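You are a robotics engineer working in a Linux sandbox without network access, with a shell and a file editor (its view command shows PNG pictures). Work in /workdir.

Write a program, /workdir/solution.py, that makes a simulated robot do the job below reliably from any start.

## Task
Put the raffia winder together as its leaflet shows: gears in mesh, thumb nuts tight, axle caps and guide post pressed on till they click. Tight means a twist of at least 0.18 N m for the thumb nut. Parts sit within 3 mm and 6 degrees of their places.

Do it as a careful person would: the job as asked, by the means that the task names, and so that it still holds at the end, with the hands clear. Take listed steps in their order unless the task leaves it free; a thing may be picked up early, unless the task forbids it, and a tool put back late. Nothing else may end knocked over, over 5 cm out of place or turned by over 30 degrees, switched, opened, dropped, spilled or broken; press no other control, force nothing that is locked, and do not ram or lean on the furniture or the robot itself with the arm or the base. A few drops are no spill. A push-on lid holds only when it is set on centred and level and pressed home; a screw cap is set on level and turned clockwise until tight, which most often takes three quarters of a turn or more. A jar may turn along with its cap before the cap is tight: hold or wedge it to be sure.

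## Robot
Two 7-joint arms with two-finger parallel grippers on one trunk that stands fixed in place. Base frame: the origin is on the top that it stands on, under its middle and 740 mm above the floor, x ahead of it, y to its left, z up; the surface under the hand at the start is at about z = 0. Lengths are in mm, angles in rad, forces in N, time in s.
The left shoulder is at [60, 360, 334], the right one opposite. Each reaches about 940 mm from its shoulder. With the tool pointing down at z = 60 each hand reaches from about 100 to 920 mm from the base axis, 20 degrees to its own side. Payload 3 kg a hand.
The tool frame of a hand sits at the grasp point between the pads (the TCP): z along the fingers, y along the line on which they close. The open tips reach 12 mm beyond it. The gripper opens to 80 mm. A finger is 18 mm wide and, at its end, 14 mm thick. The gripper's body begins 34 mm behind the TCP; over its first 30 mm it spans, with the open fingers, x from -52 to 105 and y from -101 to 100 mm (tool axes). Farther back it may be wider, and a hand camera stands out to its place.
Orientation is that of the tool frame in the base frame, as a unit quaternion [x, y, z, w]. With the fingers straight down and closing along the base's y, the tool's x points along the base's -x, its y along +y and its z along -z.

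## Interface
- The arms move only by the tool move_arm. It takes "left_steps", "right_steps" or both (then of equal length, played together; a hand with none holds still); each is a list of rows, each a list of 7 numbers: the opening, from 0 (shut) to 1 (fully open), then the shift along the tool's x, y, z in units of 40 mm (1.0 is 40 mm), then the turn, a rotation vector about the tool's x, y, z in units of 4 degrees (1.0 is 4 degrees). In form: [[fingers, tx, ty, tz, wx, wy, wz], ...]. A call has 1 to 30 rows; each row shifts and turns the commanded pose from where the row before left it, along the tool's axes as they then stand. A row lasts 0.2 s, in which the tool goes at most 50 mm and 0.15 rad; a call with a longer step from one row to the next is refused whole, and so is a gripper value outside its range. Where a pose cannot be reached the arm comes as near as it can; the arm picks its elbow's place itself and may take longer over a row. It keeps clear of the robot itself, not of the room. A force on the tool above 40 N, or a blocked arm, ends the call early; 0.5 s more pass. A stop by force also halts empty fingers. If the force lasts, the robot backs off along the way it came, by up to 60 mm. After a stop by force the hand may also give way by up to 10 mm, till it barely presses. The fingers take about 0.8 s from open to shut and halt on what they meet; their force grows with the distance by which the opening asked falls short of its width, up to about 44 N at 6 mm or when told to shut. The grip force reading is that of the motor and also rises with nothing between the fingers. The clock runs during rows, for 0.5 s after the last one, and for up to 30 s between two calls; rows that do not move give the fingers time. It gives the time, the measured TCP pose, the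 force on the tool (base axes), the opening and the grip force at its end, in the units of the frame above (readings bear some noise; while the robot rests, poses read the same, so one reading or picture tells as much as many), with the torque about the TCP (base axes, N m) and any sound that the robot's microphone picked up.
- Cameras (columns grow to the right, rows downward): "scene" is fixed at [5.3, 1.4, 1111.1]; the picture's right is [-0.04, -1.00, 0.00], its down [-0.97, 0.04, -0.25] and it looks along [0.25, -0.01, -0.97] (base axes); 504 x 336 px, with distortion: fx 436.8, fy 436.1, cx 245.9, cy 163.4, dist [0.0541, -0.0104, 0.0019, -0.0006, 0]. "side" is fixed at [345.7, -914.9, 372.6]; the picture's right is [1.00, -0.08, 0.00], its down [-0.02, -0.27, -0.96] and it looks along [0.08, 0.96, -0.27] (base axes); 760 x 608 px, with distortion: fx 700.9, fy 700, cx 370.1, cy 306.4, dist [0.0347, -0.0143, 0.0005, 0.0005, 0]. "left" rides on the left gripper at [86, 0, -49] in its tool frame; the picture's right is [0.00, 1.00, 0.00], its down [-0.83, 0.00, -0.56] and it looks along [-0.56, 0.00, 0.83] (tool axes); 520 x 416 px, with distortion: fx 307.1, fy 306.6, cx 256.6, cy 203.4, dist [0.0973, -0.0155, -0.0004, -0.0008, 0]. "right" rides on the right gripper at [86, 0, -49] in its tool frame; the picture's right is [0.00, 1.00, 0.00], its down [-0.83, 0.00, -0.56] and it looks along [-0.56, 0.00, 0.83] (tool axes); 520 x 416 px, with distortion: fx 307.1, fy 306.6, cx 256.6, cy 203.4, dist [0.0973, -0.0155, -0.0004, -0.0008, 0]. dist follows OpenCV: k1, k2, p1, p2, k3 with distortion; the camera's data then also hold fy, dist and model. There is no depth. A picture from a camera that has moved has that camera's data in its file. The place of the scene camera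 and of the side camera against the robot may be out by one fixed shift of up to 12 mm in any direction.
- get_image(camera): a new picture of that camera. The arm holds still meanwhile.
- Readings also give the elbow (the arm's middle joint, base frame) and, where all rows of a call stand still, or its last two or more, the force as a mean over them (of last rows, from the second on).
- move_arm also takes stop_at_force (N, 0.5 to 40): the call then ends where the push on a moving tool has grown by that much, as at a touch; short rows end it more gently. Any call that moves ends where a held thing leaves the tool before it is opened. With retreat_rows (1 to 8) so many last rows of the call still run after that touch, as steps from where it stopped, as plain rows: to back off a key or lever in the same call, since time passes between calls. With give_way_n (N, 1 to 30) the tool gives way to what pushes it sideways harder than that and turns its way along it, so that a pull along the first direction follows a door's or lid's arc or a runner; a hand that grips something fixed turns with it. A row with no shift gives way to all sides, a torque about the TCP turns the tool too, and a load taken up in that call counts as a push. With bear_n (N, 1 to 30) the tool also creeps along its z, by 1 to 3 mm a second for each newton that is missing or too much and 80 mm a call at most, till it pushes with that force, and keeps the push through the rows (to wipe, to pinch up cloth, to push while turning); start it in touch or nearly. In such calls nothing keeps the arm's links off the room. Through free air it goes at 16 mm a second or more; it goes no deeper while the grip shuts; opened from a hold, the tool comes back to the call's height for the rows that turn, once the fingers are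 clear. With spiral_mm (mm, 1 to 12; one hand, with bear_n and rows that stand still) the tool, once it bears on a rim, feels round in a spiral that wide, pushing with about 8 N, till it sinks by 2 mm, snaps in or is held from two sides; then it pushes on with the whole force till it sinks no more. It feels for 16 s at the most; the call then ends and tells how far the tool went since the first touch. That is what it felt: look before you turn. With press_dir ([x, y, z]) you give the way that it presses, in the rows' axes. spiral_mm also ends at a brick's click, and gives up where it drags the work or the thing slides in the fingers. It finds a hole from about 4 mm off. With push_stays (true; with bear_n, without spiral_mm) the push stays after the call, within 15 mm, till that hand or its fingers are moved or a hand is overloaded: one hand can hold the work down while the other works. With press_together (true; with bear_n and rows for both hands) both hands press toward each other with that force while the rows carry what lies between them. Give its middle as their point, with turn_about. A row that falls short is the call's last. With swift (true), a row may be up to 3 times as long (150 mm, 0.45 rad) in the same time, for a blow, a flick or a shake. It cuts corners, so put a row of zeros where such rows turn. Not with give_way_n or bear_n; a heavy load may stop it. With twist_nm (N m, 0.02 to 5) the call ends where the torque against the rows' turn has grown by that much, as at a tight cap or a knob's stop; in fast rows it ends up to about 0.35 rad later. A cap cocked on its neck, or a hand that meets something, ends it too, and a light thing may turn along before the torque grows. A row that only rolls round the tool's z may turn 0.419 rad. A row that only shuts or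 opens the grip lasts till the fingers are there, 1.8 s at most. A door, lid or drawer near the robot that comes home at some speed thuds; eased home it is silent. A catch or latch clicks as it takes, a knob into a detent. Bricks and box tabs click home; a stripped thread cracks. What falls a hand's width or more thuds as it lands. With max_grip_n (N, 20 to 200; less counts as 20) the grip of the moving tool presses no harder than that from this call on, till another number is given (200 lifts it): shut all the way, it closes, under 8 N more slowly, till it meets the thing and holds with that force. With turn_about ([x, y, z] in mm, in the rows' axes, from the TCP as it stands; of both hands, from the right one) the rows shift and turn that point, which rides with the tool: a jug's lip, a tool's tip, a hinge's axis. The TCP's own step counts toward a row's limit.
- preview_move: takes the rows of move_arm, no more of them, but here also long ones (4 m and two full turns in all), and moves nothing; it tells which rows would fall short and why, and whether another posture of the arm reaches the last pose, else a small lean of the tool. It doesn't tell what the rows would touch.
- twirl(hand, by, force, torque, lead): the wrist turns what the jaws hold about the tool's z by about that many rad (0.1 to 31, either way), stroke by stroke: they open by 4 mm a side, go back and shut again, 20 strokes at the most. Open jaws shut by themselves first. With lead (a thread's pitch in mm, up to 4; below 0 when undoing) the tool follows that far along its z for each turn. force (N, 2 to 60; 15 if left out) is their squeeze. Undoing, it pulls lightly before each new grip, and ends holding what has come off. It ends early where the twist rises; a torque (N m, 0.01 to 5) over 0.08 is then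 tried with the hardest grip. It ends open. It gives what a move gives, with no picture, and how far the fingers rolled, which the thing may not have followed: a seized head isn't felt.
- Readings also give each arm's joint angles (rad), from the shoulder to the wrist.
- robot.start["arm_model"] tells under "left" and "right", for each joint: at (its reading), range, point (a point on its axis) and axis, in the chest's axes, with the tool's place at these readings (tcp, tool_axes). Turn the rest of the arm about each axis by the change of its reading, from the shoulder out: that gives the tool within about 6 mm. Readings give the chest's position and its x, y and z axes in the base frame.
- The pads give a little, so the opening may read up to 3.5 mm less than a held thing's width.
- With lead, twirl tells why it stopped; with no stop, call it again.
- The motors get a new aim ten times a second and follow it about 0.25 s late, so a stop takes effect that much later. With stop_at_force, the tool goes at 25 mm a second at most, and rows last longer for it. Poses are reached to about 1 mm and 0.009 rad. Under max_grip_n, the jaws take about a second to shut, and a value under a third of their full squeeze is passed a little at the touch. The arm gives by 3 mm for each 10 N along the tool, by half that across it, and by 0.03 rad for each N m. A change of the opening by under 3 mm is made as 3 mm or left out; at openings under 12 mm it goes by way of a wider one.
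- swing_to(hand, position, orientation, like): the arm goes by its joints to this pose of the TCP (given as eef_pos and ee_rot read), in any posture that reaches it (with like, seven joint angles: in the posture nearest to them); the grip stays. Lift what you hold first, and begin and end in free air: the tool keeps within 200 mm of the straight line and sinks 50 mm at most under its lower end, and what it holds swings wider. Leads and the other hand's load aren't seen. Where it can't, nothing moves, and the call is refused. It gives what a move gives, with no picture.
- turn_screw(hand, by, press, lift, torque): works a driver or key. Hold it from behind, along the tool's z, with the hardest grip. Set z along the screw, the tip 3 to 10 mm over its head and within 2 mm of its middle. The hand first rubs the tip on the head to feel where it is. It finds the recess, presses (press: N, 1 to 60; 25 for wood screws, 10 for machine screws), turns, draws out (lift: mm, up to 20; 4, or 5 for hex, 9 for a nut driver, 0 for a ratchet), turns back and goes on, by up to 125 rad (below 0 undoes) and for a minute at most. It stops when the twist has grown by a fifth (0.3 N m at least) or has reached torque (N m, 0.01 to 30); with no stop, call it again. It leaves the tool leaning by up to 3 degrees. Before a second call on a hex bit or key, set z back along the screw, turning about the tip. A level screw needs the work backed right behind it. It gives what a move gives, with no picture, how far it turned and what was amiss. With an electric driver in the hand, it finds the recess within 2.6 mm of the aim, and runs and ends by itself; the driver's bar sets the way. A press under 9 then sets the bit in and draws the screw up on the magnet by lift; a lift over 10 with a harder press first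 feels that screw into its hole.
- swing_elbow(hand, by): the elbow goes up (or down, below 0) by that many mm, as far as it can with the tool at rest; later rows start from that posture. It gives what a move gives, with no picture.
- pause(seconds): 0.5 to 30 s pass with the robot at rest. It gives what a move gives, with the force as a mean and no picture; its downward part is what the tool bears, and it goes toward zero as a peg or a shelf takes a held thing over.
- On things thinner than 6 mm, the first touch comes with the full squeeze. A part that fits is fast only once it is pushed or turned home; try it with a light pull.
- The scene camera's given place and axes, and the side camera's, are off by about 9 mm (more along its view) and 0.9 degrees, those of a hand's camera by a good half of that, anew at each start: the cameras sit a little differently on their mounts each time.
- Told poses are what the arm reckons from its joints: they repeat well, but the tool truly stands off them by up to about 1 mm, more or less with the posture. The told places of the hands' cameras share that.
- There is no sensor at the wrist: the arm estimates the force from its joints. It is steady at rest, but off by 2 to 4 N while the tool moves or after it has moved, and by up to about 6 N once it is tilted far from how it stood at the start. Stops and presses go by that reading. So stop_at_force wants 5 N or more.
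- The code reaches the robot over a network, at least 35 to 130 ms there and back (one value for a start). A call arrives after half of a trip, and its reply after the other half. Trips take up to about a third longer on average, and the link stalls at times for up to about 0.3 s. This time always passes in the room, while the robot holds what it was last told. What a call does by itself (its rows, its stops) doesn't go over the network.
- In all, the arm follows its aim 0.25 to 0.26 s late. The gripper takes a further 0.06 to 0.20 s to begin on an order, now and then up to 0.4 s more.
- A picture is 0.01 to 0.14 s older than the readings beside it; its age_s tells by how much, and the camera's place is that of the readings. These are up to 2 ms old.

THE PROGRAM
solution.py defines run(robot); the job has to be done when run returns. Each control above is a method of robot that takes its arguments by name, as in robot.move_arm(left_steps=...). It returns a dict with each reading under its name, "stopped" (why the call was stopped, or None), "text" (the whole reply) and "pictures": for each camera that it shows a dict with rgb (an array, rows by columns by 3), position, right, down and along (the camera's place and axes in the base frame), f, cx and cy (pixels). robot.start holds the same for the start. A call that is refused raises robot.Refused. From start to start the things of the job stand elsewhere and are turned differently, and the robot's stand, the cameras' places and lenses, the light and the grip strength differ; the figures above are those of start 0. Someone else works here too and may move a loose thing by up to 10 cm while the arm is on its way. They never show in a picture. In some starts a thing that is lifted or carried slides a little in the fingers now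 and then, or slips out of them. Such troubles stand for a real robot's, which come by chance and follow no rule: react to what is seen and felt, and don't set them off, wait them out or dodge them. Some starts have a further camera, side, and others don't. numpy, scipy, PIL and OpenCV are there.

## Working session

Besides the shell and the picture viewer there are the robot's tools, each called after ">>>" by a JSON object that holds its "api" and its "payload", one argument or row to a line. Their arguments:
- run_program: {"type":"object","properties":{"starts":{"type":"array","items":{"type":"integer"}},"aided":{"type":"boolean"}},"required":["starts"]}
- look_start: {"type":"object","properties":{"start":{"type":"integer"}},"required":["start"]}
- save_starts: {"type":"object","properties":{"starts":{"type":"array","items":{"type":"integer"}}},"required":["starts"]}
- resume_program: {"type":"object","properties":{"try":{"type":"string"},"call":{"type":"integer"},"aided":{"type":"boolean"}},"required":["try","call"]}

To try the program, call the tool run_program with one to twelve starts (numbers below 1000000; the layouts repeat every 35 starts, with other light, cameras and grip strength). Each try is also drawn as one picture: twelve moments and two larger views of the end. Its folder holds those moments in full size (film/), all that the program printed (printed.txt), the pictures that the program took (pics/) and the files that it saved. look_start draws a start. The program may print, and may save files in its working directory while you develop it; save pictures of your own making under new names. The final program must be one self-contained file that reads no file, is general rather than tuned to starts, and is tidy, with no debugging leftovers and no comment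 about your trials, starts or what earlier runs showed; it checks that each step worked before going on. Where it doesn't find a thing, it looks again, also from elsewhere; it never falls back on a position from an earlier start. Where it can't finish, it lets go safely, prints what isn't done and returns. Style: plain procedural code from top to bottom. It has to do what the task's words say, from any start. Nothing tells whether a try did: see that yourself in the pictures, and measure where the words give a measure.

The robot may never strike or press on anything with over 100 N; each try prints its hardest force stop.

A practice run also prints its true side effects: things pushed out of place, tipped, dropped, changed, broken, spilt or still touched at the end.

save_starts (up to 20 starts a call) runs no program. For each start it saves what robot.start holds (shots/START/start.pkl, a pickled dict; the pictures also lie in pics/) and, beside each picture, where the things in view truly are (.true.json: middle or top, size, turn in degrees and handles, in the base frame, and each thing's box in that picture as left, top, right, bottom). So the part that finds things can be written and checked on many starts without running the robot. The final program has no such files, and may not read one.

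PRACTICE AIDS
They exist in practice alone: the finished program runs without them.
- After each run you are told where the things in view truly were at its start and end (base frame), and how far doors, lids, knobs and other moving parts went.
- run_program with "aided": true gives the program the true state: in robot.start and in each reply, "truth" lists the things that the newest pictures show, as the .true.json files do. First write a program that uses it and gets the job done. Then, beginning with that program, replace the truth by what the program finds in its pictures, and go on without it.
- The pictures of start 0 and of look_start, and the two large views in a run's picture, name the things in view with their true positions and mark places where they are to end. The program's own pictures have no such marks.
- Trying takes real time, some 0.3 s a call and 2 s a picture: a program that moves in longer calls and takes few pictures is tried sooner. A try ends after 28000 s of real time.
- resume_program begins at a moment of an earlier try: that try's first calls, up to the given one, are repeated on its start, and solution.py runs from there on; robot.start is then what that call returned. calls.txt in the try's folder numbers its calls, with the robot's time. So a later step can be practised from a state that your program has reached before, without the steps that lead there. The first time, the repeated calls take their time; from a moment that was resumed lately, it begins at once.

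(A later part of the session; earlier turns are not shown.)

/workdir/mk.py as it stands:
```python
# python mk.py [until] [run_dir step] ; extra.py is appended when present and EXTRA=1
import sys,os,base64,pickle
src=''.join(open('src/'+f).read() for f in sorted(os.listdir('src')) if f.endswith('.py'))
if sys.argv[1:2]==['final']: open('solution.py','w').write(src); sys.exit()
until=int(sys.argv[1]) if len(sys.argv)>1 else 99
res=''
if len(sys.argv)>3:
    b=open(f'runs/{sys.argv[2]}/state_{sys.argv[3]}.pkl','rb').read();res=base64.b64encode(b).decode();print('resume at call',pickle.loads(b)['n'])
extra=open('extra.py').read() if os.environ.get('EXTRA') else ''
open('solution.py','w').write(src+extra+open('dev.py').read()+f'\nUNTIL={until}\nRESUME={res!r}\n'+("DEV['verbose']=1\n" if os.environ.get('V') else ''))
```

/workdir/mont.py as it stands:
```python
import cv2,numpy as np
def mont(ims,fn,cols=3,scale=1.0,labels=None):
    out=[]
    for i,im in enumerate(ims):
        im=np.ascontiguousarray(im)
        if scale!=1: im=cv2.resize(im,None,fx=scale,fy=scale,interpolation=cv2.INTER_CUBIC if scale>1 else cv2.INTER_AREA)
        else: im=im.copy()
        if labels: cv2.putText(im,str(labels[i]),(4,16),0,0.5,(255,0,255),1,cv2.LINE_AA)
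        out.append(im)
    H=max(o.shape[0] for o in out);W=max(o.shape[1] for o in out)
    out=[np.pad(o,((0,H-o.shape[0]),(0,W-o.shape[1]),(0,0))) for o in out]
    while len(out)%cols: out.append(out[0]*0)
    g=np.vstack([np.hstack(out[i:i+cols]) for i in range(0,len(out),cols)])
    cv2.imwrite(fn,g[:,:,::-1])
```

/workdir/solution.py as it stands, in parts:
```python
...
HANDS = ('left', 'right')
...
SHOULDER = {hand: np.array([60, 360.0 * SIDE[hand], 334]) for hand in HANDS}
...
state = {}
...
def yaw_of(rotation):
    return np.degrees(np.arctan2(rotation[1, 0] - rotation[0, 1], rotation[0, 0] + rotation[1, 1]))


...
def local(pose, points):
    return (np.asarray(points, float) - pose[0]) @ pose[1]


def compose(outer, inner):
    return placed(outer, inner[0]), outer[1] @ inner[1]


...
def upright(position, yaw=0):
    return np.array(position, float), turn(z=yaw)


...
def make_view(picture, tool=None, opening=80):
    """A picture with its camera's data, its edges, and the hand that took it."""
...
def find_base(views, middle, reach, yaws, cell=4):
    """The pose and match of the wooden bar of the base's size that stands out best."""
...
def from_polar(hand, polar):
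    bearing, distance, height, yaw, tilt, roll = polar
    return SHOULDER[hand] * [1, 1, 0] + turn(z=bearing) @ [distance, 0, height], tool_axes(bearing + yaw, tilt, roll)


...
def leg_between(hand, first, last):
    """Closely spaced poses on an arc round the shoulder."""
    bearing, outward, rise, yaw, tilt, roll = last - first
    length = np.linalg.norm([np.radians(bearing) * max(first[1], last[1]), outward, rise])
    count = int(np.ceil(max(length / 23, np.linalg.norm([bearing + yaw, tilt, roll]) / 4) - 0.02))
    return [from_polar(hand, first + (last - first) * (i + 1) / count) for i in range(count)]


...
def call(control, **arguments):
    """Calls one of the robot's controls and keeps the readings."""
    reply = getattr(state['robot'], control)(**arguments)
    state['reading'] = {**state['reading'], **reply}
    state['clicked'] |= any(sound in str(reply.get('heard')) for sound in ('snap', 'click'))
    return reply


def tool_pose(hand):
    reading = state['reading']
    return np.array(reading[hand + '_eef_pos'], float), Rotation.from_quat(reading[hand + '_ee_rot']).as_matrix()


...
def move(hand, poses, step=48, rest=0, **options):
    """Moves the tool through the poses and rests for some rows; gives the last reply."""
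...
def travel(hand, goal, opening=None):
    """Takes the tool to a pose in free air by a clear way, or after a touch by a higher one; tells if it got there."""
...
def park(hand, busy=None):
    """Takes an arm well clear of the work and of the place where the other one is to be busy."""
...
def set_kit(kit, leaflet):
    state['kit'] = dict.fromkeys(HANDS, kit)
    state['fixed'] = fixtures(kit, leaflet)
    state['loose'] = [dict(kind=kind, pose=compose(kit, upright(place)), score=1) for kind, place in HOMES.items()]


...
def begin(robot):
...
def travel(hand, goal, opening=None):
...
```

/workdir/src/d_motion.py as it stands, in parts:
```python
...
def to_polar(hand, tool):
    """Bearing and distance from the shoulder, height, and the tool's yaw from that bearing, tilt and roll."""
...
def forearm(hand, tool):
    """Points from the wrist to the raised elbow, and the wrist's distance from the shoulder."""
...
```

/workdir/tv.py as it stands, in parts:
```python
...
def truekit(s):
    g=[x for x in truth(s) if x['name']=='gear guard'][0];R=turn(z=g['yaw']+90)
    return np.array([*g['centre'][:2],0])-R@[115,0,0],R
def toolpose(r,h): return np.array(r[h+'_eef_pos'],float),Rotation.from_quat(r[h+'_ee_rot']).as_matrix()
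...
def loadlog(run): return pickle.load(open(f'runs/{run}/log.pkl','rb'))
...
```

```bash
cd /workdir; cat runs/052_start217/dev.txt | cut -c1-300; cat tv.py; cat ed.py; cat rz.py
```

```text
[18] ELBOW right [ 0.3 -0.7  1.9  1.7  0.1  2.  -0.7] [-168.9, -338.9, 566.1]
[20]   swing r [-182.5  -42.5  267.3] F [ 0.3 -0.8 -1.6] Mz 0.07 w 80.0 |  | right hand out of reach, approached as far as the arm can: row 1
[23]   move_ r [ -61.  -118.7  291.2] F [ 2.2 -0.3  0.4] Mz -0.05 w 80.0 | row 15 (right hand): the arm was blocked (upper arm on something outside); the comma | the right upper arm leant on something, up to 113 N hardest press of base, trunk or arm so far: 112 N
[24]   move_ r [ -60.6 -118.4  350.6] F [ 0.5  0.7 -1.6] Mz 0.03 w 80.0 |  | hardest press of base, trunk or arm so far: 112 N
[26]   move_ r [ -58.5 -116.   350.1] F [1.4 0.4 1.2] Mz 0.07 w 80.0 | row 4 (right hand): the arm was blocked (upper arm on something outside); the comman | the right upper arm leant on something, up to 107 N hardest press of base, trunk or arm so far: 112 N
[27]   move_ r [ -58.7 -115.5  409.4] F [ 2.   1.3 -2.1] Mz 0.14 w 80.0 |  | hardest press of base, trunk or arm so far: 112 N
[29]   move_ r [ -35.  -119.2  409.1] F [1.6 1.1 0.9] Mz 0.04 w 80.0 | row 5 (right hand): the arm was blocked (upper arm on something outside); the comman | the right upper arm leant on something, up to 71 N hardest press of base, trunk or arm so far: 112 N
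[31]   move_ r [ -16.2 -107.5  419.5] F [0.  0.8 1. ] Mz 0.01 w 80.0 | row 5 (right hand): the arm was blocked (upper arm on something outside); the comman | the right upper arm leant on something, up to 44 N hardest press of base, trunk or arm so far: 112 N
[31] end t 55.4 cpu 9
import os,pickle,json,time,sys
exec(''.join(open('src/'+f).read() for f in sorted(os.listdir('src')) if f.endswith('.py')))
from mont import mont
np.set_printoptions(suppress=True,precision=2,linewidth=200)
def truth(s):
    return json.load(open(f'shots/{s%35}/pics/000_scene.true.json'))['things']
def truekit(s):
    g=[x for x in truth(s) if x['name']=='gear guard'][0];R=turn(z=g['yaw']+90)
    return np.array([*g['centre'][:2],0])-R@[115,0,0],R
def toolpose(r,h): return np.array(r[h+'_eef_pos'],float),Rotation.from_quat(r[h+'_ee_rot']).as_matrix()
def lview(l):
    h=l['hand']
    v=make_view(l['pic']) if h=='scene' else make_view(l['pic'],toolpose(l['r'],h),l['r'][h+'_grip_width'])
    v['rgb']=l['pic']['rgb'];v['name']=l['name'];v['hand']=h;return v
def draw(v,X,scale=1,col=(0,255,0),im=None):
    if im is None: im=cv2.resize(v['rgb'],None,fx=scale,fy=scale,interpolation=cv2.INTER_CUBIC)
    for u in project(v,X): cv2.circle(im,(int(round((u[0]+.5)*scale-.5)),int(round((u[1]+.5)*scale-.5))),int(scale>1.4),col,-1)
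    return im
def drawthing(v,kind,pose,scale=1,im=None,col=(0,255,0)):
    return draw(v,placed(pose,edges_in(v,kind,pose)[0]),scale,col,im)
NAME={'brass bush':'bush','hand wheel':'wheel','card core':'core','top flange':'flange','small raffia spool':'spool','thumb nut':'nut','gear guard':'guard'}
def trueparts(T):
    out=[]
    for x in T:
        k=NAME.get(x['name'],x['name'])
        if k in SHAPES: out.append(dict(kind=k,pose=upright([*x['centre'][:2],x['foot_top_z'][0]],x['yaw']+(11.25 if k=='middle gear' else 90 if k=='guard' else 0)),tilt=x['tilt']))
    return out
def loadlog(run): return pickle.load(open(f'runs/{run}/log.pkl','rb'))
def sview(l,final=None):
    """view as the program saw it, with state restored"""
    state.clear(); state['elusive']=set(); state.update(pickle.loads(l['state'])); state['reading']=l['r']
    if final: state['fix']=final['fix']
    h=l['hand']; v=make_view(l['pic'],opening=l['r'][h+'_grip_width']); v['tool']=compose(v['told'],inverse(state['mount'][h]))
    v=corrected(v,state['fix'][h]); v['rgb']=l['pic']['rgb']; v['name']=l['name']; v['hand']=h; return v
def nview(run,l):
    """view with state restored and the camera calibrated anew"""
    F=pickle.load(open('fix24.pkl','rb'));s=int(run.split('start')[1])
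    if not run.startswith('024'): return sview(l)
    v=sview(l,dict(fix={h:F[s,h][0] for h in HANDS}));state['kit']={h:F[s,h][1] for h in HANDS};return v
def crop(v,im,centre,scale,half=110):
    u=(project(v,np.array(centre))*scale).astype(int);h=int(half*scale)
    im=np.pad(im,((h,h),(h,h),(0,0)));u=np.clip(u,0,[im.shape[1]-2*h,im.shape[0]-2*h]);return im[u[1]:u[1]+2*h,u[0]:u[0]+2*h]
def nearest_truth(l,kind,pos):
    T=l['truth'];T=T['things'] if isinstance(T,dict) else T or []
    T=[x for x in T if NAME.get(x['name'],x['name'])==kind]
    return min(T,key=lambda x:np.linalg.norm(np.array(x['centre'])-pos)) if T else None
def sub(f,old,new):
    s=open('/workdir/src/'+f).read(); assert old in s,(f,old); open('/workdir/src/'+f,'w').write(s.replace(old,new))
def between(f,a,b,new):
    s=open('/workdir/src/'+f).read(); i=s.index(a); j=s.index(b,i) if b else len(s); open('/workdir/src/'+f,'w').write(s[:i]+new+s[j:])
# python rz.py run call kind: state file for resuming at a picture call; builds solution.py
import sys,pickle,os
run,n,kind=sys.argv[1:4]
if not os.path.exists(f'runs/{run}/state_c{n}.pkl'):
    l=next(x for x in pickle.load(open(f'runs/{run}/log.pkl','rb')) if x['name'].split()[0]==n)
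    s=pickle.loads(l['state']);s['to find']={kind};s.update(n=int(n),i=len(s['fitted']));s.setdefault('touches',0)
    s['loose']=[p for p in s['loose'] if p['kind']!=kind or kind in('bush','nut','cap','pillar')]
    pickle.dump(s,open(f'runs/{run}/state_c{n}.pkl','wb'))
s=pickle.load(open(f'runs/{run}/state_c{n}.pkl','rb'))
os.system(f'python mk.py {s["i"]+1} {run} c{n}')
```

```bash
cd /workdir; grep -l ELBOW runs/0[345]*/dev.txt | wc -l; ls runs/0[345]*/dev.txt | wc -l; grep ELBOW runs/04[0-9]*/dev.txt runs/05*/dev.txt | cut -c1-200 | tail -70
```

```text
98
127
runs/052_start208/dev.txt:[122] ELBOW right [-0.4 -0.1  0.9  2.9  0.1  0.9 -0.1] [104.0, -305.0, 653.0]
runs/052_start208/dev.txt:[126] ELBOW right [-0.4 -0.1  1.   2.9  0.2  0.9 -0.1] [97.1, -299.1, 652.8]
runs/052_start208/dev.txt:[220] ELBOW left [ 0.2  0.1  1.   2.5 -0.1  1.1  0. ] [108.8, 280.0, 647.1]
runs/052_start208/dev.txt:[233] ELBOW right [ 0.1  0.8  1.   2.3 -0.5  0.9 -2.2] [300.1, -255.0, 529.0]
runs/052_start208/dev.txt:[243] ELBOW left [ 0.2  0.   1.   2.5 -0.   1.1  0. ] [94.1, 283.9, 650.1]
runs/052_start208/dev.txt:[250] ELBOW left [-0.  -0.1  1.3  3.   0.2  0.2  0.5] [68.8, 281.0, 651.2]
runs/052_start208/dev.txt:[696] ELBOW left [-1.1 -0.1 -1.   2.9  0.4  1.2  0.2] [14.1, 415.9, 653.1]
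runs/052_start208/dev.txt:[785] ELBOW left [ 0.4 -0.4  1.   2.6  0.3  1.3 -0.2] [-26.0, 322.1, 647.2]
runs/052_start208/dev.txt:[869] ELBOW left [-0.8 -0.2 -1.3  2.9  0.2  1.2  0.3] [-23.1, 391.0, 647.9]
runs/052_start209/dev.txt:[137] ELBOW right [-0.5 -0.1  0.9  2.9  0.2  0.3 -0.3] [105.0, -310.1, 654.0]
runs/052_start209/dev.txt:[140] ELBOW right [-0.5 -0.   0.9  2.9  0.1  0.3 -0.2] [123.0, -319.9, 651.9]
runs/052_start209/dev.txt:[145] ELBOW right [-0.5 -0.1  1.   2.9  0.3  0.4 -0.3] [96.9, -299.9, 653.0]
runs/052_start209/dev.txt:[170] ELBOW right [-2.   0.1  1.5  2.9 -0.5  0.2  0.8] [115.0, -434.1, 647.0]
runs/052_start209/dev.txt:[226] ELBOW right [ 0.1  0.1  1.   2.8 -0.1  0.5  0.1] [125.0, -286.0, 644.9]
runs/052_start209/dev.txt:[230] ELBOW right [ 0.1  0.1  1.   2.8 -0.1  0.5  0.1] [127.9, -286.0, 644.9]
runs/052_start209/dev.txt:[276] ELBOW right [-0.1  0.2  1.1  2.4 -0.2  1.1  0.1] [156.9, -295.9, 639.1]
runs/052_start209/dev.txt:[301] ELBOW left [ 0.2  0.9  1.   2.2 -0.5  0.9 -2.1] [310.0, 234.9, 503.0]
runs/052_start209/dev.txt:[310] ELBOW right [-0.1 -0.4  1.3  2.7  0.4  1.1 -0.3] [-35.0, -274.2, 634.0]
runs/052_start209/dev.txt:[330] ELBOW right [ 0.1 -0.2  1.   2.7  0.2  1.1 -0.2] [26.0, -293.1, 652.0]
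runs/052_start209/dev.txt:[342] ELBOW left [ 0.3  0.9  0.9  1.9 -0.5  1.1 -2.4] [305.0, 211.0, 489.0]
runs/052_start209/dev.txt:[352] ELBOW right [ 0.1 -0.1  0.9  2.6  0.1  1.1 -0.1] [62.0, -294.0, 654.0]
runs/052_start209/dev.txt:[359] ELBOW right [-0.1 -0.1  1.1  2.9  0.2  0.5 -0.2] [72.0, -287.2, 652.1]
runs/052_start209/dev.txt:[407] ELBOW right [-0.5  0.1  1.   2.5 -0.1  0.6  1.6] [147.0, -327.1, 647.1]
runs/052_start210/dev.txt:[136] ELBOW right [-0.1  0.5  1.   2.1 -0.   1.   1. ] [255.1, -310.0, 592.0]
runs/052_start210/dev.txt:[310] ELBOW left [ 0.4 -0.6  1.1  3.   0.3  1.2 -0.6] [-104.9, 352.1, 616.0]
runs/052_start210/dev.txt:[446] ELBOW left [-1.1 -0.1 -1.   2.9  0.3  1.2  0.2] [8.8, 409.1, 653.1]
runs/052_start210/dev.txt:[481] ELBOW left [ 0.5 -0.5  1.   3.   0.2  1.2 -0.5] [-74.9, 361.9, 631.0]
runs/052_start210/dev.txt:[719] ELBOW right [ 0.2  0.4  0.9  2.  -0.4  0.9 -0.3] [212.1, -264.1, 606.1]
runs/052_start210/dev.txt:[996] ELBOW left [-0.3  0.2  1.2  2.5 -0.3  0.6  1.7] [157.0, 310.3, 642.1]
runs/052_start210/dev.txt:[1006] ELBOW left [-0.4 -0.5  0.9  2.9  0.7  0.7  1.1] [-13.9, 255.9, 635.0]
runs/052_start210/dev.txt:[1025] ELBOW left [ 0.3 -0.2  0.9  2.7  0.3  0.6  1.3] [14.9, 306.0, 653.0]
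runs/052_start211/dev.txt:[290] ELBOW right [-1.  -0.1  0.9  3.  -0.1  0.7 -0.3] [122.0, -334.1, 654.1]
runs/052_start211/dev.txt:[306] ELBOW right [-1.5  0.6  1.1  2.4 -0.4  0.8 -2. ] [152.0, -571.9, 564.9]
runs/052_start212/dev.txt:[119] ELBOW right [ 0.3 -0.3  1.1  2.5  0.2  1.3 -0.2] [-2.8, -301.0, 649.0]
runs/052_start212/dev.txt:[144] ELBOW right [ 0.4  0.3  0.9  1.8 -0.3  1.1 -0.1] [166.9, -241.9, 619.0]
runs/052_start212/dev.txt:[250] ELBOW right [-0.5 -0.7  1.6  2.5  0.7  1.3 -0.6] [-90.9, -191.9, 570.1]
runs/052_start212/dev.txt:[259] ELBOW right [-0.3  0.1  1.3  2.8 -0.2  0.5  0.2] [126.0, -296.0, 647.1]
runs/052_start212/dev.txt:[330] ELBOW right [-0.3  0.   0.9  3.  -0.2  0.1  0.6] [134.0, -311.0, 647.9]
runs/052_start212/dev.txt:[543] ELBOW right [ 0.1  1.   1.   2.  -0.6  1.  -2.3] [343.0, -259.0, 462.9]
runs/052_start212/dev.txt:[558] ELBOW right [-0.7 -0.3  2.   2.5  0.3  0.3  0.5] [14.0, -221.9, 626.1]
runs/052_start212/dev.txt:[592] ELBOW right [-0.3 -0.   0.9  2.7  0.   0.4 -1. ] [120.1, -310.1, 651.1]
runs/052_start212/dev.txt:[660] ELBOW right [ 0.   0.3  1.   2.  -0.6  0.6  0.5] [205.9, -288.0, 616.9]
runs/052_start213/dev.txt:[685] ELBOW right [ 1.4 -0.2 -1.7  2.5 -0.   0.9 -2.6] [131.2, -445.0, 641.2]
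runs/052_start213/dev.txt:[713] ELBOW right [ 0.2  0.2 -1.   2.2  0.2  1.3 -0.1] [182.8, -404.9, 632.8]
runs/052_start213/dev.txt:[719] ELBOW right [-0.1 -0.7 -0.9  2.9 -0.3  1.5  0.4] [-97.1, -412.0, 616.2]
runs/052_start213/dev.txt:[809] ELBOW right [-1.  -0.1 -0.9  2.9  0.2  1.2  0.2] [3.1, -395.1, 654.1]
runs/052_start214/dev.txt:[238] ELBOW left [ 0.5 -0.2  0.9  2.7 -0.4  0.8 -0.8] [16.1, 309.9, 654.0]
runs/052_start214/dev.txt:[275] ELBOW left [ 0.1 -0.1  1.   2.6  0.1  1.1 -0.1] [72.9, 288.9, 652.9]
runs/052_start214/dev.txt:[435] ELBOW left [-0.1  0.2  1.   2.3 -0.2  0.7  0.5] [158.8, 302.0, 639.9]
runs/052_start214/dev.txt:[442] ELBOW left [-0.   0.2  0.9  2.4 -0.3  0.7  0.6] [189.2, 300.0, 628.0]
runs/052_start214/dev.txt:[451] ELBOW left [-0.1  0.3  1.   2.3 -0.4  0.7  0.1] [198.1, 309.1, 625.0]
runs/052_start214/dev.txt:[457] ELBOW left [-0.1  0.3  1.   2.3 -0.4  0.7  0.1] [198.0, 308.1, 625.0]
runs/052_start214/dev.txt:[505] ELBOW left [-0.5 -0.   1.2  2.7  0.   0.5  0.1] [118.2, 305.2, 651.0]
runs/052_start214/dev.txt:[519] ELBOW left [-0.6  0.2  1.   2.5 -0.3  0.6  0.4] [184.9, 359.0, 636.1]
runs/052_start214/dev.txt:[529] ELBOW left [-0.5  0.2  1.2  2.6 -0.3  0.5 -0. ] [167.9, 330.1, 641.1]
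runs/052_start215/dev.txt:[317] ELBOW right [-1.  -0.4  2.3  2.5  0.8  0.5 -0.9] [9.8, -173.0, 596.9]
runs/052_start215/dev.txt:[412] ELBOW right [-0.1  0.3  0.9  2.4 -0.5  0.8 -0.1] [209.1, -311.9, 619.9]
runs/052_start215/dev.txt:[414] ELBOW right [-0.1  0.3  0.9  2.4 -0.5  0.8 -0.2] [207.1, -312.9, 621.7]
runs/052_start215/dev.txt:[417] ELBOW right [-0.2  0.2  1.   2.4 -0.3  0.9 -0.4] [166.1, -309.9, 639.0]
runs/052_start215/dev.txt:[607] ELBOW right [ 0.4 -0.2  0.9  2.5  0.1  1.3 -0.1] [17.9, -306.1, 653.1]
runs/052_start215/dev.txt:[838] ELBOW right [ 0.2  0.5  0.9  2.2 -1.3  0.8  2. ] [235.0, -255.2, 588.8]
runs/052_start216/dev.txt:[131] ELBOW left [ 0.3 -0.1  0.9  2.9  0.3  0.8 -0.1] [40.0, 295.9, 654.1]
runs/052_start216/dev.txt:[135] ELBOW left [ 0.3 -0.1  1.   2.9  0.3  0.8 -0.1] [41.9, 294.2, 653.0]
runs/052_start216/dev.txt:[428] ELBOW right [ 0.  -0.2  1.2  3.   0.3  0.7 -0.2] [34.0, -282.9, 650.2]
runs/052_start216/dev.txt:[432] ELBOW right [-0.1 -0.2  1.3  3.   0.4  0.7 -0.2] [25.1, -277.0, 647.9]
runs/052_start217/dev.txt:[18] ELBOW right [ 0.3 -0.7  1.9  1.7  0.1  2.  -0.7] [-168.9, -338.9, 566.1]
runs/052_start218/dev.txt:[136] ELBOW right [-0.4  0.1  1.   2.  -0.3  0.9 -2.5] [165.9, -326.8, 641.1]
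runs/052_start219/dev.txt:[120] ELBOW right [ 0.3 -0.2  0.9  3.   0.3  0.5 -0.2] [41.0, -296.0, 653.8]
runs/052_start219/dev.txt:[474] ELBOW left [-0.3 -0.   1.   2.7  0.   0.4 -1.2] [117.0, 307.0, 651.0]
runs/052_start219/dev.txt:[481] ELBOW left [-0.3  0.1  0.9  2.7 -0.3  0.4 -1. ] [168.0, 328.0, 641.1]
```

View /workdir/runs/052_start217/film.png

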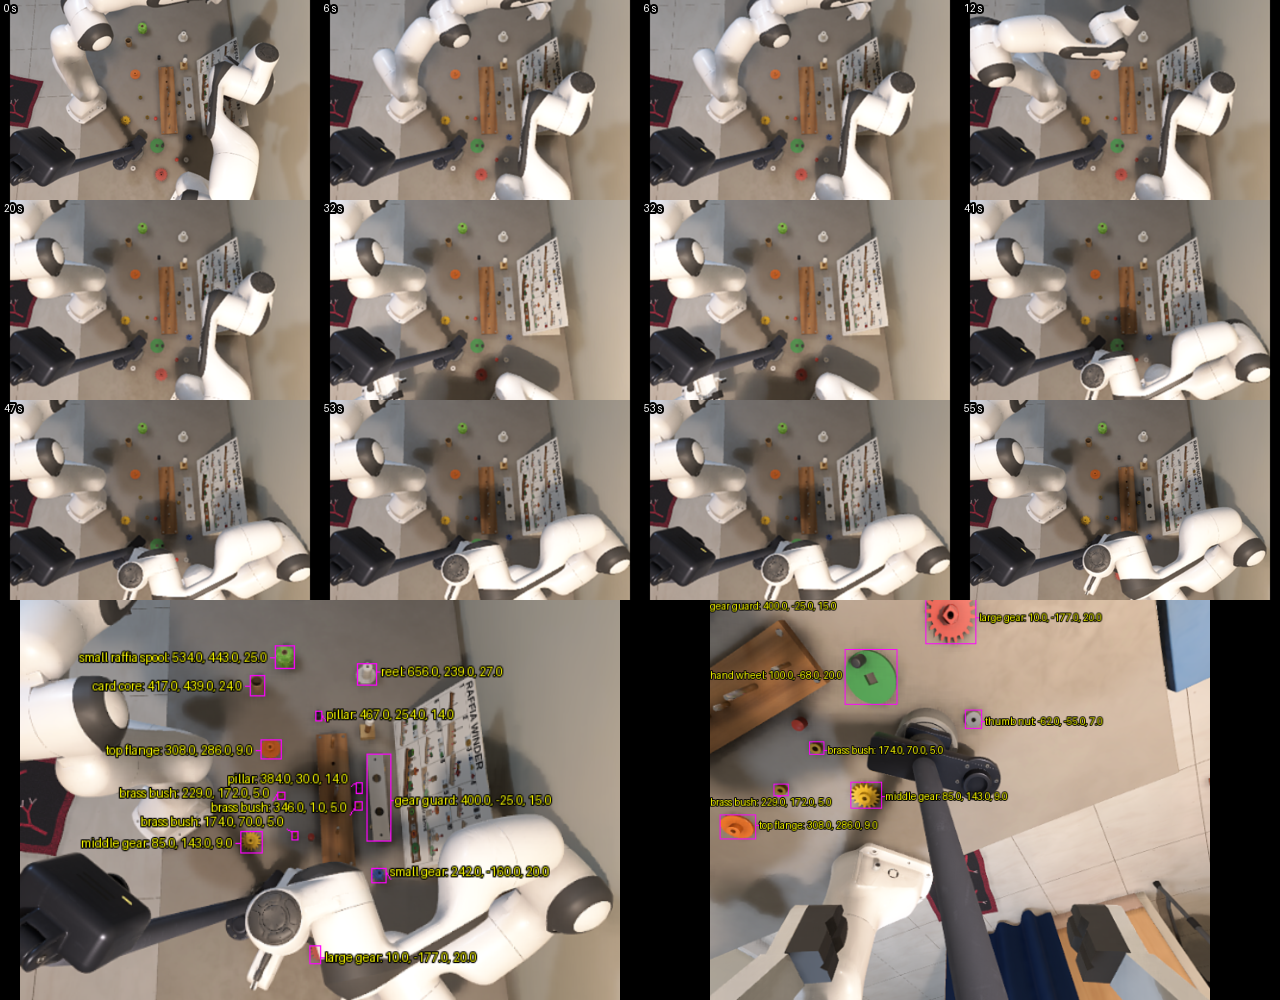

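```bash
cd /workdir; export OMP_NUM_THREADS=1 OPENBLAS_NUM_THREADS=1 PYTHONPATH=.:$PYTHONPATH; cat > t.py <<'E'
from tv import *
L=loadlog('052_start217')
for l in L:
    r=l['r'];h=l['hand'];t=toolpose(r,h)
    print(l['name'],h,t[0],to_polar(h,t),np.array(r[h+'_joint angles']),r[h+'_elbow'],forearm(h,t)[0][-1],forearm(h,t)[1])
s=pickle.load(open('shots/7/start.pkl','rb'))
print(s['arm_model']['right'])
E
python t.py; sed -n 1,400p src/c_detect.py | grep -n "def fixtures" -A22; grep -n "def fixtures" -A22 src/b_vision.py; ls -d runs/*start{7,42,77,112,147,182}
```

```text
5  left [685.6 175.2 304.4] [-16.46 652.32 304.4   -0.03  27.97   0.04] [ 0.22  0.78  0.12  0.95 -0.07  1.91  0.03] [329.9, 289.0, 503.1] [327.97 280.74 503.81] 699.2665768625611
8  left [477.2 423.7 305.1] [  8.68 422.03 305.1    0.08  28.1   -0.05] [-0.08 -0.04 -0.07  2.15 -0.    1.53  0.  ] [128.0, 371.1, 652.9] [128.35 370.5  653.6 ] 483.0939208830377
11  left [323.4 231.2 304.3] [-26.06 293.2  304.3   -0.12  28.13  -0.13] [ 0.23 -0.44  0.21  2.54  0.06  1.52 -0.08] [-5.1, 357.2, 654.1] [  7.34 385.7  655.71] 368.5855247587516
14  left [135.   37.4 304.3] [-76.91 331.2  304.3   -0.03  28.05   0.33] [ 0.68 -0.39  0.62  2.44  0.16  1.52 -0.18] [-15.9, 358.9, 652.2] [ 55.71 378.76 660.43] 401.13040489862277
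21  right [-182.5  -42.5  267.3] [127.37 399.52 267.3   26.25  54.84   0.12] [ 0.09 -0.34  2.22  2.02 -0.12  1.8  -0.45] [-96.9, -308.0, 616.0] [ -54.2  -260.34  623.75] 514.5059338857387
{'at': [0.16633, -0.55432, 0.13596, 2.44224, 0.0754, 1.25018, 0.25848], 'range': [[-2.86234, 2.86234], [-1.72788, 1.72788], [-2.86234, 2.86234], [0.10472, 3.03687], [-2.86234, 2.86234], [-0.57596, 3.12414], [-3.64774, 2.07694]], 'point': [[60.0, -360.0, 0.0], [60.0, -360.0, 0.0], [-104.0, -387.5, 268.7], [-37.3, -365.0, 311.7], [338.5, -259.3, 268.9], [338.5, -259.3, 268.9], [423.6, -236.8, 161.9]], 'axis': [[0.0, 0.0, 1.0], [-0.1655, 0.9862, 0.0], [-0.5191, -0.0871, 0.8503], [-0.2776, 0.958, -0.0713], [0.9176, 0.2424, -0.315], [-0.2554, 0.9668, 0.0001], [0.0, 0.0001, -1.0]], 'slides': [False, False, False, False, False, False, False], 'tcp': [423.6, -236.8, 61.9], 'tool_axes': [[-1.0, 0.0003, 0.0], [0.0003, 1.0, 0.0001], [0.0, 0.0001, -1.0]]}
286:def fixtures(kit, leaflet):
287-    """The things that stand still: the kit's base and holders, the leaflet, the surroundings, the robot's feet."""
288-    things = [('base', kit), ('stand', compose(kit, upright(POST_STAND))), ('leaflet', leaflet),
289-              ('wall', compose(kit, upright(WALL))), ('border', compose(kit, upright([0, TABLE[1] + 60, 0]))),
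290-              ('mast', upright([0, 0, 0]))]
291-    things += [('rest' if y else 'tie', compose(kit, upright([GUARD_REST[0], y, 0]))) for y in (-80, 0, 80)]
292-    things += [('pedestal', upright([*SHOULDER[hand][:2], 0], 0)) for hand in HANDS]
293-    return [dict(kind=kind, pose=pose) for kind, pose in things]
runs/024_start7
runs/026_start7
runs/028_start7
runs/034_start7
runs/035_start7
runs/036_start42
runs/047_start182ls: cannot access 'runs/*start77': No such file or directory
ls: cannot access 'runs/*start112': No such file or directory
ls: cannot access 'runs/*start147': No such file or directory
```

```bash
cd /workdir; export OMP_NUM_THREADS=1 OPENBLAS_NUM_THREADS=1 PYTHONPATH=.:$PYTHONPATH; cat > t.py <<'E'
from tv import *
for s in range(35):
    k=truekit(s)
    print(s,k[0][:2].round(),round(yaw_of(k[1])),[round(390-local(k,SHOULDER[h])[0]) for h in HANDS],end=' | ')
E
python t.py
cat > exp.py <<'E'

def run(robot):
    np.set_printoptions(suppress=True, precision=2, linewidth=200)
    begin(robot)
    kit, _ = find_base([make_view(state['robot'].start['pictures']['scene'])], [380, 0], 400, range(-88, 90, 4))
    set_kit(kit, compose(kit, upright([150, 0, 0])))
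    park('left')
    h='right'
    def show(tag,r=None):
        R=state['reading'];t=tool_pose(h)
        print(tag, round(R['t'],1), to_polar(h,t).round(), np.array(R[h+'_joint angles']), np.round(R[h+'_elbow']), forearm(h,t)[0][-1].round(), *([] if r is None else [l[:150] for l in r['text'].split('\n') if not l.startswith(('left_', 'right_', 't:', 'chest', 'stop'))]))
    for mode in ('elbow','none','to'):
      for rad in (260,340,430):
        travel(h, from_polar(h,[0,rad,300,0,0,0])); call('swing_elbow',hand=h,by=300); show(f'== {mode} {rad}')
        bs=[0,40,80,120,80,40,0] if rad<300 else [0,40,0,-40,-80,-40,0]
        for a,b in zip(bs,bs[1:]):
            poses=leg_between(h,np.array([a,rad,300,0,0,0.]),np.array([b,rad,300,0,0,0.]))
            move(h,poses[::-2][::-1]); show('  moved')
            q=state['reading'][h+'_joint angles']
            if mode=='elbow': show('  swung',call('swing_elbow',hand=h,by=300))
            if mode=='to':
                try: show('  to',call('swing_to',hand=h,position=state['reading'][h+'_eef_pos'],orientation=state['reading'][h+'_ee_rot'],like=[np.radians(b),q[1],0,q[3],0,q[5],q[6]]))
                except robot.Refused as e: print('refused',e)
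E
cat src/*.py exp.py > solution.py
```

```text
0 [385.  65.] 0 [715, 715] | 1 [ 335. -135.] 0 [665, 665] | 2 [385. -35.] 0 [715, 715] | 3 [ 385. -235.] 0 [715, 715] | 4 [385. -35.] 0 [715, 715] | 5 [385. -35.] 0 [715, 715] | 6 [385.  65.] 0 [715, 715] | 7 [319.  56.] -45 [788, 279] | 8 [385. -35.] 0 [715, 715] | 9 [385. -35.] 0 [715, 715] | 10 [335. -85.] 0 [665, 665] | 11 [385. -85.] 0 [715, 715] | 12 [385.  15.] 0 [715, 715] | 13 [385. -35.] 0 [715, 715] | 14 [385.  65.] 0 [715, 715] | 15 [ 385. -135.] 0 [715, 715] | 16 [385. -35.] 0 [715, 715] | 17 [385. -35.] 0 [715, 715] | 18 [385. -35.] 0 [715, 715] | 19 [385. -85.] 0 [715, 715] | 20 [385. -35.] 0 [715, 715] | 21 [335. -85.] 0 [665, 665] | 22 [ 335. -135.] 0 [665, 665] | 23 [335. -35.] 0 [665, 665] | 24 [385. 165.] 0 [715, 715] | 25 [ 385. -135.] 0 [715, 715] | 26 [385.  65.] 0 [715, 715] | 27 [385.  65.] 0 [715, 715] | 28 [385.  65.] 0 [715, 715] | 29 [385.  15.] 0 [715, 715] | 30 [385. 165.] 0 [715, 715] | 31 [385. -35.] 0 [715, 715] | 32 [385. -35.] 0 [715, 715] | 33 [385.  65.] 0 [715, 715] | 34 [ 385. -135.] 0 [715, 715] | 
```

>>> {"api": "run_program", "payload": {
  "starts": [0]
}}

```text
start 0: the program ran to its end; ended at 187 s after 119 calls; force stops 0; side effects: none; picture: runs/053_start0/film.png
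truly, at the start (base frame, mm): brass bush middle [229.0, -190.0, 5.0], turned 81.0 degrees; brass bush middle [347.0, 362.0, 5.0], turned 159.0 degrees; brass bush middle [308.0, -293.0, 5.0], turned -148.0 degrees; large gear middle [498.0, -368.0, 20.0], turned -146.0 degrees; small gear middle [231.0, -357.0, 20.0], turned -77.0 degrees; middle gear middle [374.0, -377.0, 9.0], turned 19.0 degrees; pillar middle [137.0, 217.0, 14.0], turned -54.0 degrees; pillar middle [178.0, 302.0, 14.0], turned -158.0 degrees; gear guard middle [500.0, 65.0, 15.0], turned -90.0 degrees; hand wheel middle [252.0, -92.0, 20.0], turned 174.0 degrees; reel middle [488.0, 344.0, 27.0], turned 20.0 degrees; card core middle [85.0, 220.0, 24.0], turned -173.0 degrees; top flange middle [216.0, 163.0, 9.0], turned -141.0 degrees; small raffia spool middle [179.0, 431.0, 25.0], turned -76.0 degrees; thumb nut middle [244.0, 78.0, 7.0], turned -33.0 degrees; thumb nut middle [393.0, -236.0, 7.0], turned 96.0 degrees
truly, at the end (base frame, mm): brass bush middle [229.0, -190.0, 5.0], turned 81.0 degrees; brass bush middle [347.0, 362.0, 5.0], turned 159.0 degrees; brass bush middle [308.0, -293.0, 5.0], turned -148.0 degrees; large gear middle [498.0, -368.0, 20.0], turned -146.0 degrees; small gear middle [231.0, -357.0, 20.0], turned -77.0 degrees; middle gear middle [374.0, -377.0, 9.0], turned 19.0 degrees; pillar middle [137.0, 217.0, 14.0], turned -54.0 degrees; pillar middle [178.0, 302.0, 14.0], turned -158.0 degrees; gear guard middle [500.0, 65.0, 15.0], turned -90.0 degrees; hand wheel middle [252.0, -92.0, 20.0], turned 174.0 degrees; reel middle [488.0, 344.0, 27.0], turned 20.0 degrees; card core middle [85.0, 220.0, 24.0], turned -173.0 degrees; top flange middle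 [216.0, 163.0, 9.0], turned -141.0 degrees; small raffia spool middle [179.0, 431.0, 25.0], turned -76.0 degrees; thumb nut middle [244.0, 78.0, 7.0], turned -33.0 degrees; thumb nut middle [393.0, -236.0, 7.0], turned 96.0 degrees
7  1.02  0.06] [ -44. -302.  638.] [ -30. -284.  639.]
  moved 151.3 [-80. 340. 299.  -0.   0.   0.] [-1.02 -0.66 -0.36  2.74 -0.25  1.04  0.21] [ -34. -262.  631.] [  40. -245.  640.]
  to 153.2 [-80. 340. 299.  -0.   0.   0.] [-1.28 -0.62 -0.11  2.75 -0.07  1.02  0.06] [  18. -250.  639.] [  40. -245.  640.]
  moved 155.1 [-40. 340. 301.   0.   0.  -0.] [-0.84 -0.63  0.14  2.75  0.09  1.02 -0.08] [ -11. -262.  637.] [ -31. -285.  639.]
  to 156.1 [-40. 340. 301.   0.   0.  -0.] [-0.7  -0.62  0.    2.75  0.    1.02 -0.  ] [ -30. -283.  638.] [ -31. -284.  639.]
  moved 158.1 [  0. 340. 300.   0.   0.  -0.] [-0.24 -0.64  0.24  2.75  0.16  1.03 -0.13] [ -56. -311.  635.] [ -58. -361.  639.]
  to 159.2 [  0. 339. 299.  -0.   0.  -0.] [-0.04 -0.62  0.04  2.75  0.02  1.02 -0.02] [ -58. -353.  639.] [ -58. -360.  639.]
== to 430 162.3 [  0. 430. 300.  -0.   0.  -0.] [-0.04 -0.31  0.04  2.49  0.01  0.96 -0.01] [  41. -356.  660.] [  41. -360.  660.]
  moved 165.1 [ 40. 430. 300.  -0.  -0.  -0.] [ 0.34 -0.34  0.35  2.5   0.14  0.96 -0.11] [  20. -345.  658.] [  44. -374.  660.]
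  to 167.1 [ 40. 429. 300.  -0.  -0.  -0.] [ 0.62 -0.32  0.08  2.51  0.03  0.95 -0.02] [  38. -367.  660.] [  44. -374.  660.]
  moved 169.9 [  0. 430. 300.  -0.   0.   0.] [ 0.22 -0.32 -0.21  2.5  -0.08  0.96  0.06] [  41. -382.  659.] [  41. -360.  660.]
  to 171.8 [  0. 430. 300.   0.   0.   0.] [ 0.08 -0.32 -0.08  2.5  -0.03  0.96  0.02] [  41. -368.  660.] [  41. -360.  660.]
  moved 173.8 [-40. 430. 301.  -0.  -0.   0.] [-0.3  -0.34 -0.38  2.5  -0.15  0.97  0.12] [  18. -379.  657.] [  44. -346.  660.]
  to 175.1 [-40. 429. 301.   0.  -0.  -0.] [-0.66 -0.32 -0.04  2.5  -0.02  0.96  0.01] [  41. -349.  660.] [  43. -346.  660.]
  moved 177.2 [-80. 430. 300.   0.   0.   0.] [-1.02 -0.34 -0.37  2.5  -0.14  0.97  0.11] [  17. -348.  658.] [  57. -341.  660.]
  to 178.5 [-80. 430. 300.   0.   0.   0.] [-1.34 -0.32 -0.06  2.5  -0.02  0.96  0.02] [  51. -342.  660.] [  57. -341.  660.]
  moved 180.6 [-40. 429. 301.   0.  -0.   0.] [-0.95 -0.33  0.25  2.5   0.1   0.96 -0.08] [  61. -326.  659.] [  44. -346.  660.]
  to 181.8 [-40. 429. 301.   0.  -0.   0.] [-0.79 -0.32  0.09  2.5   0.04  0.96 -0.03] [  49. -339.  660.] [  43. -346.  660.]
  moved 184.6 [ -0. 430. 300.   0.   0.  -0.] [-0.38 -0.34  0.36  2.5   0.14  0.97 -0.12] [  41. -321.  658.] [  40. -360.  660.]
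  to 186.7 [ -0. 429. 301.   0.   0.  -0.] [-0.1  -0.32  0.09  2.5   0.03  0.96 -0.03] [  39. -350.  660.] [  39. -360.  660.]
```

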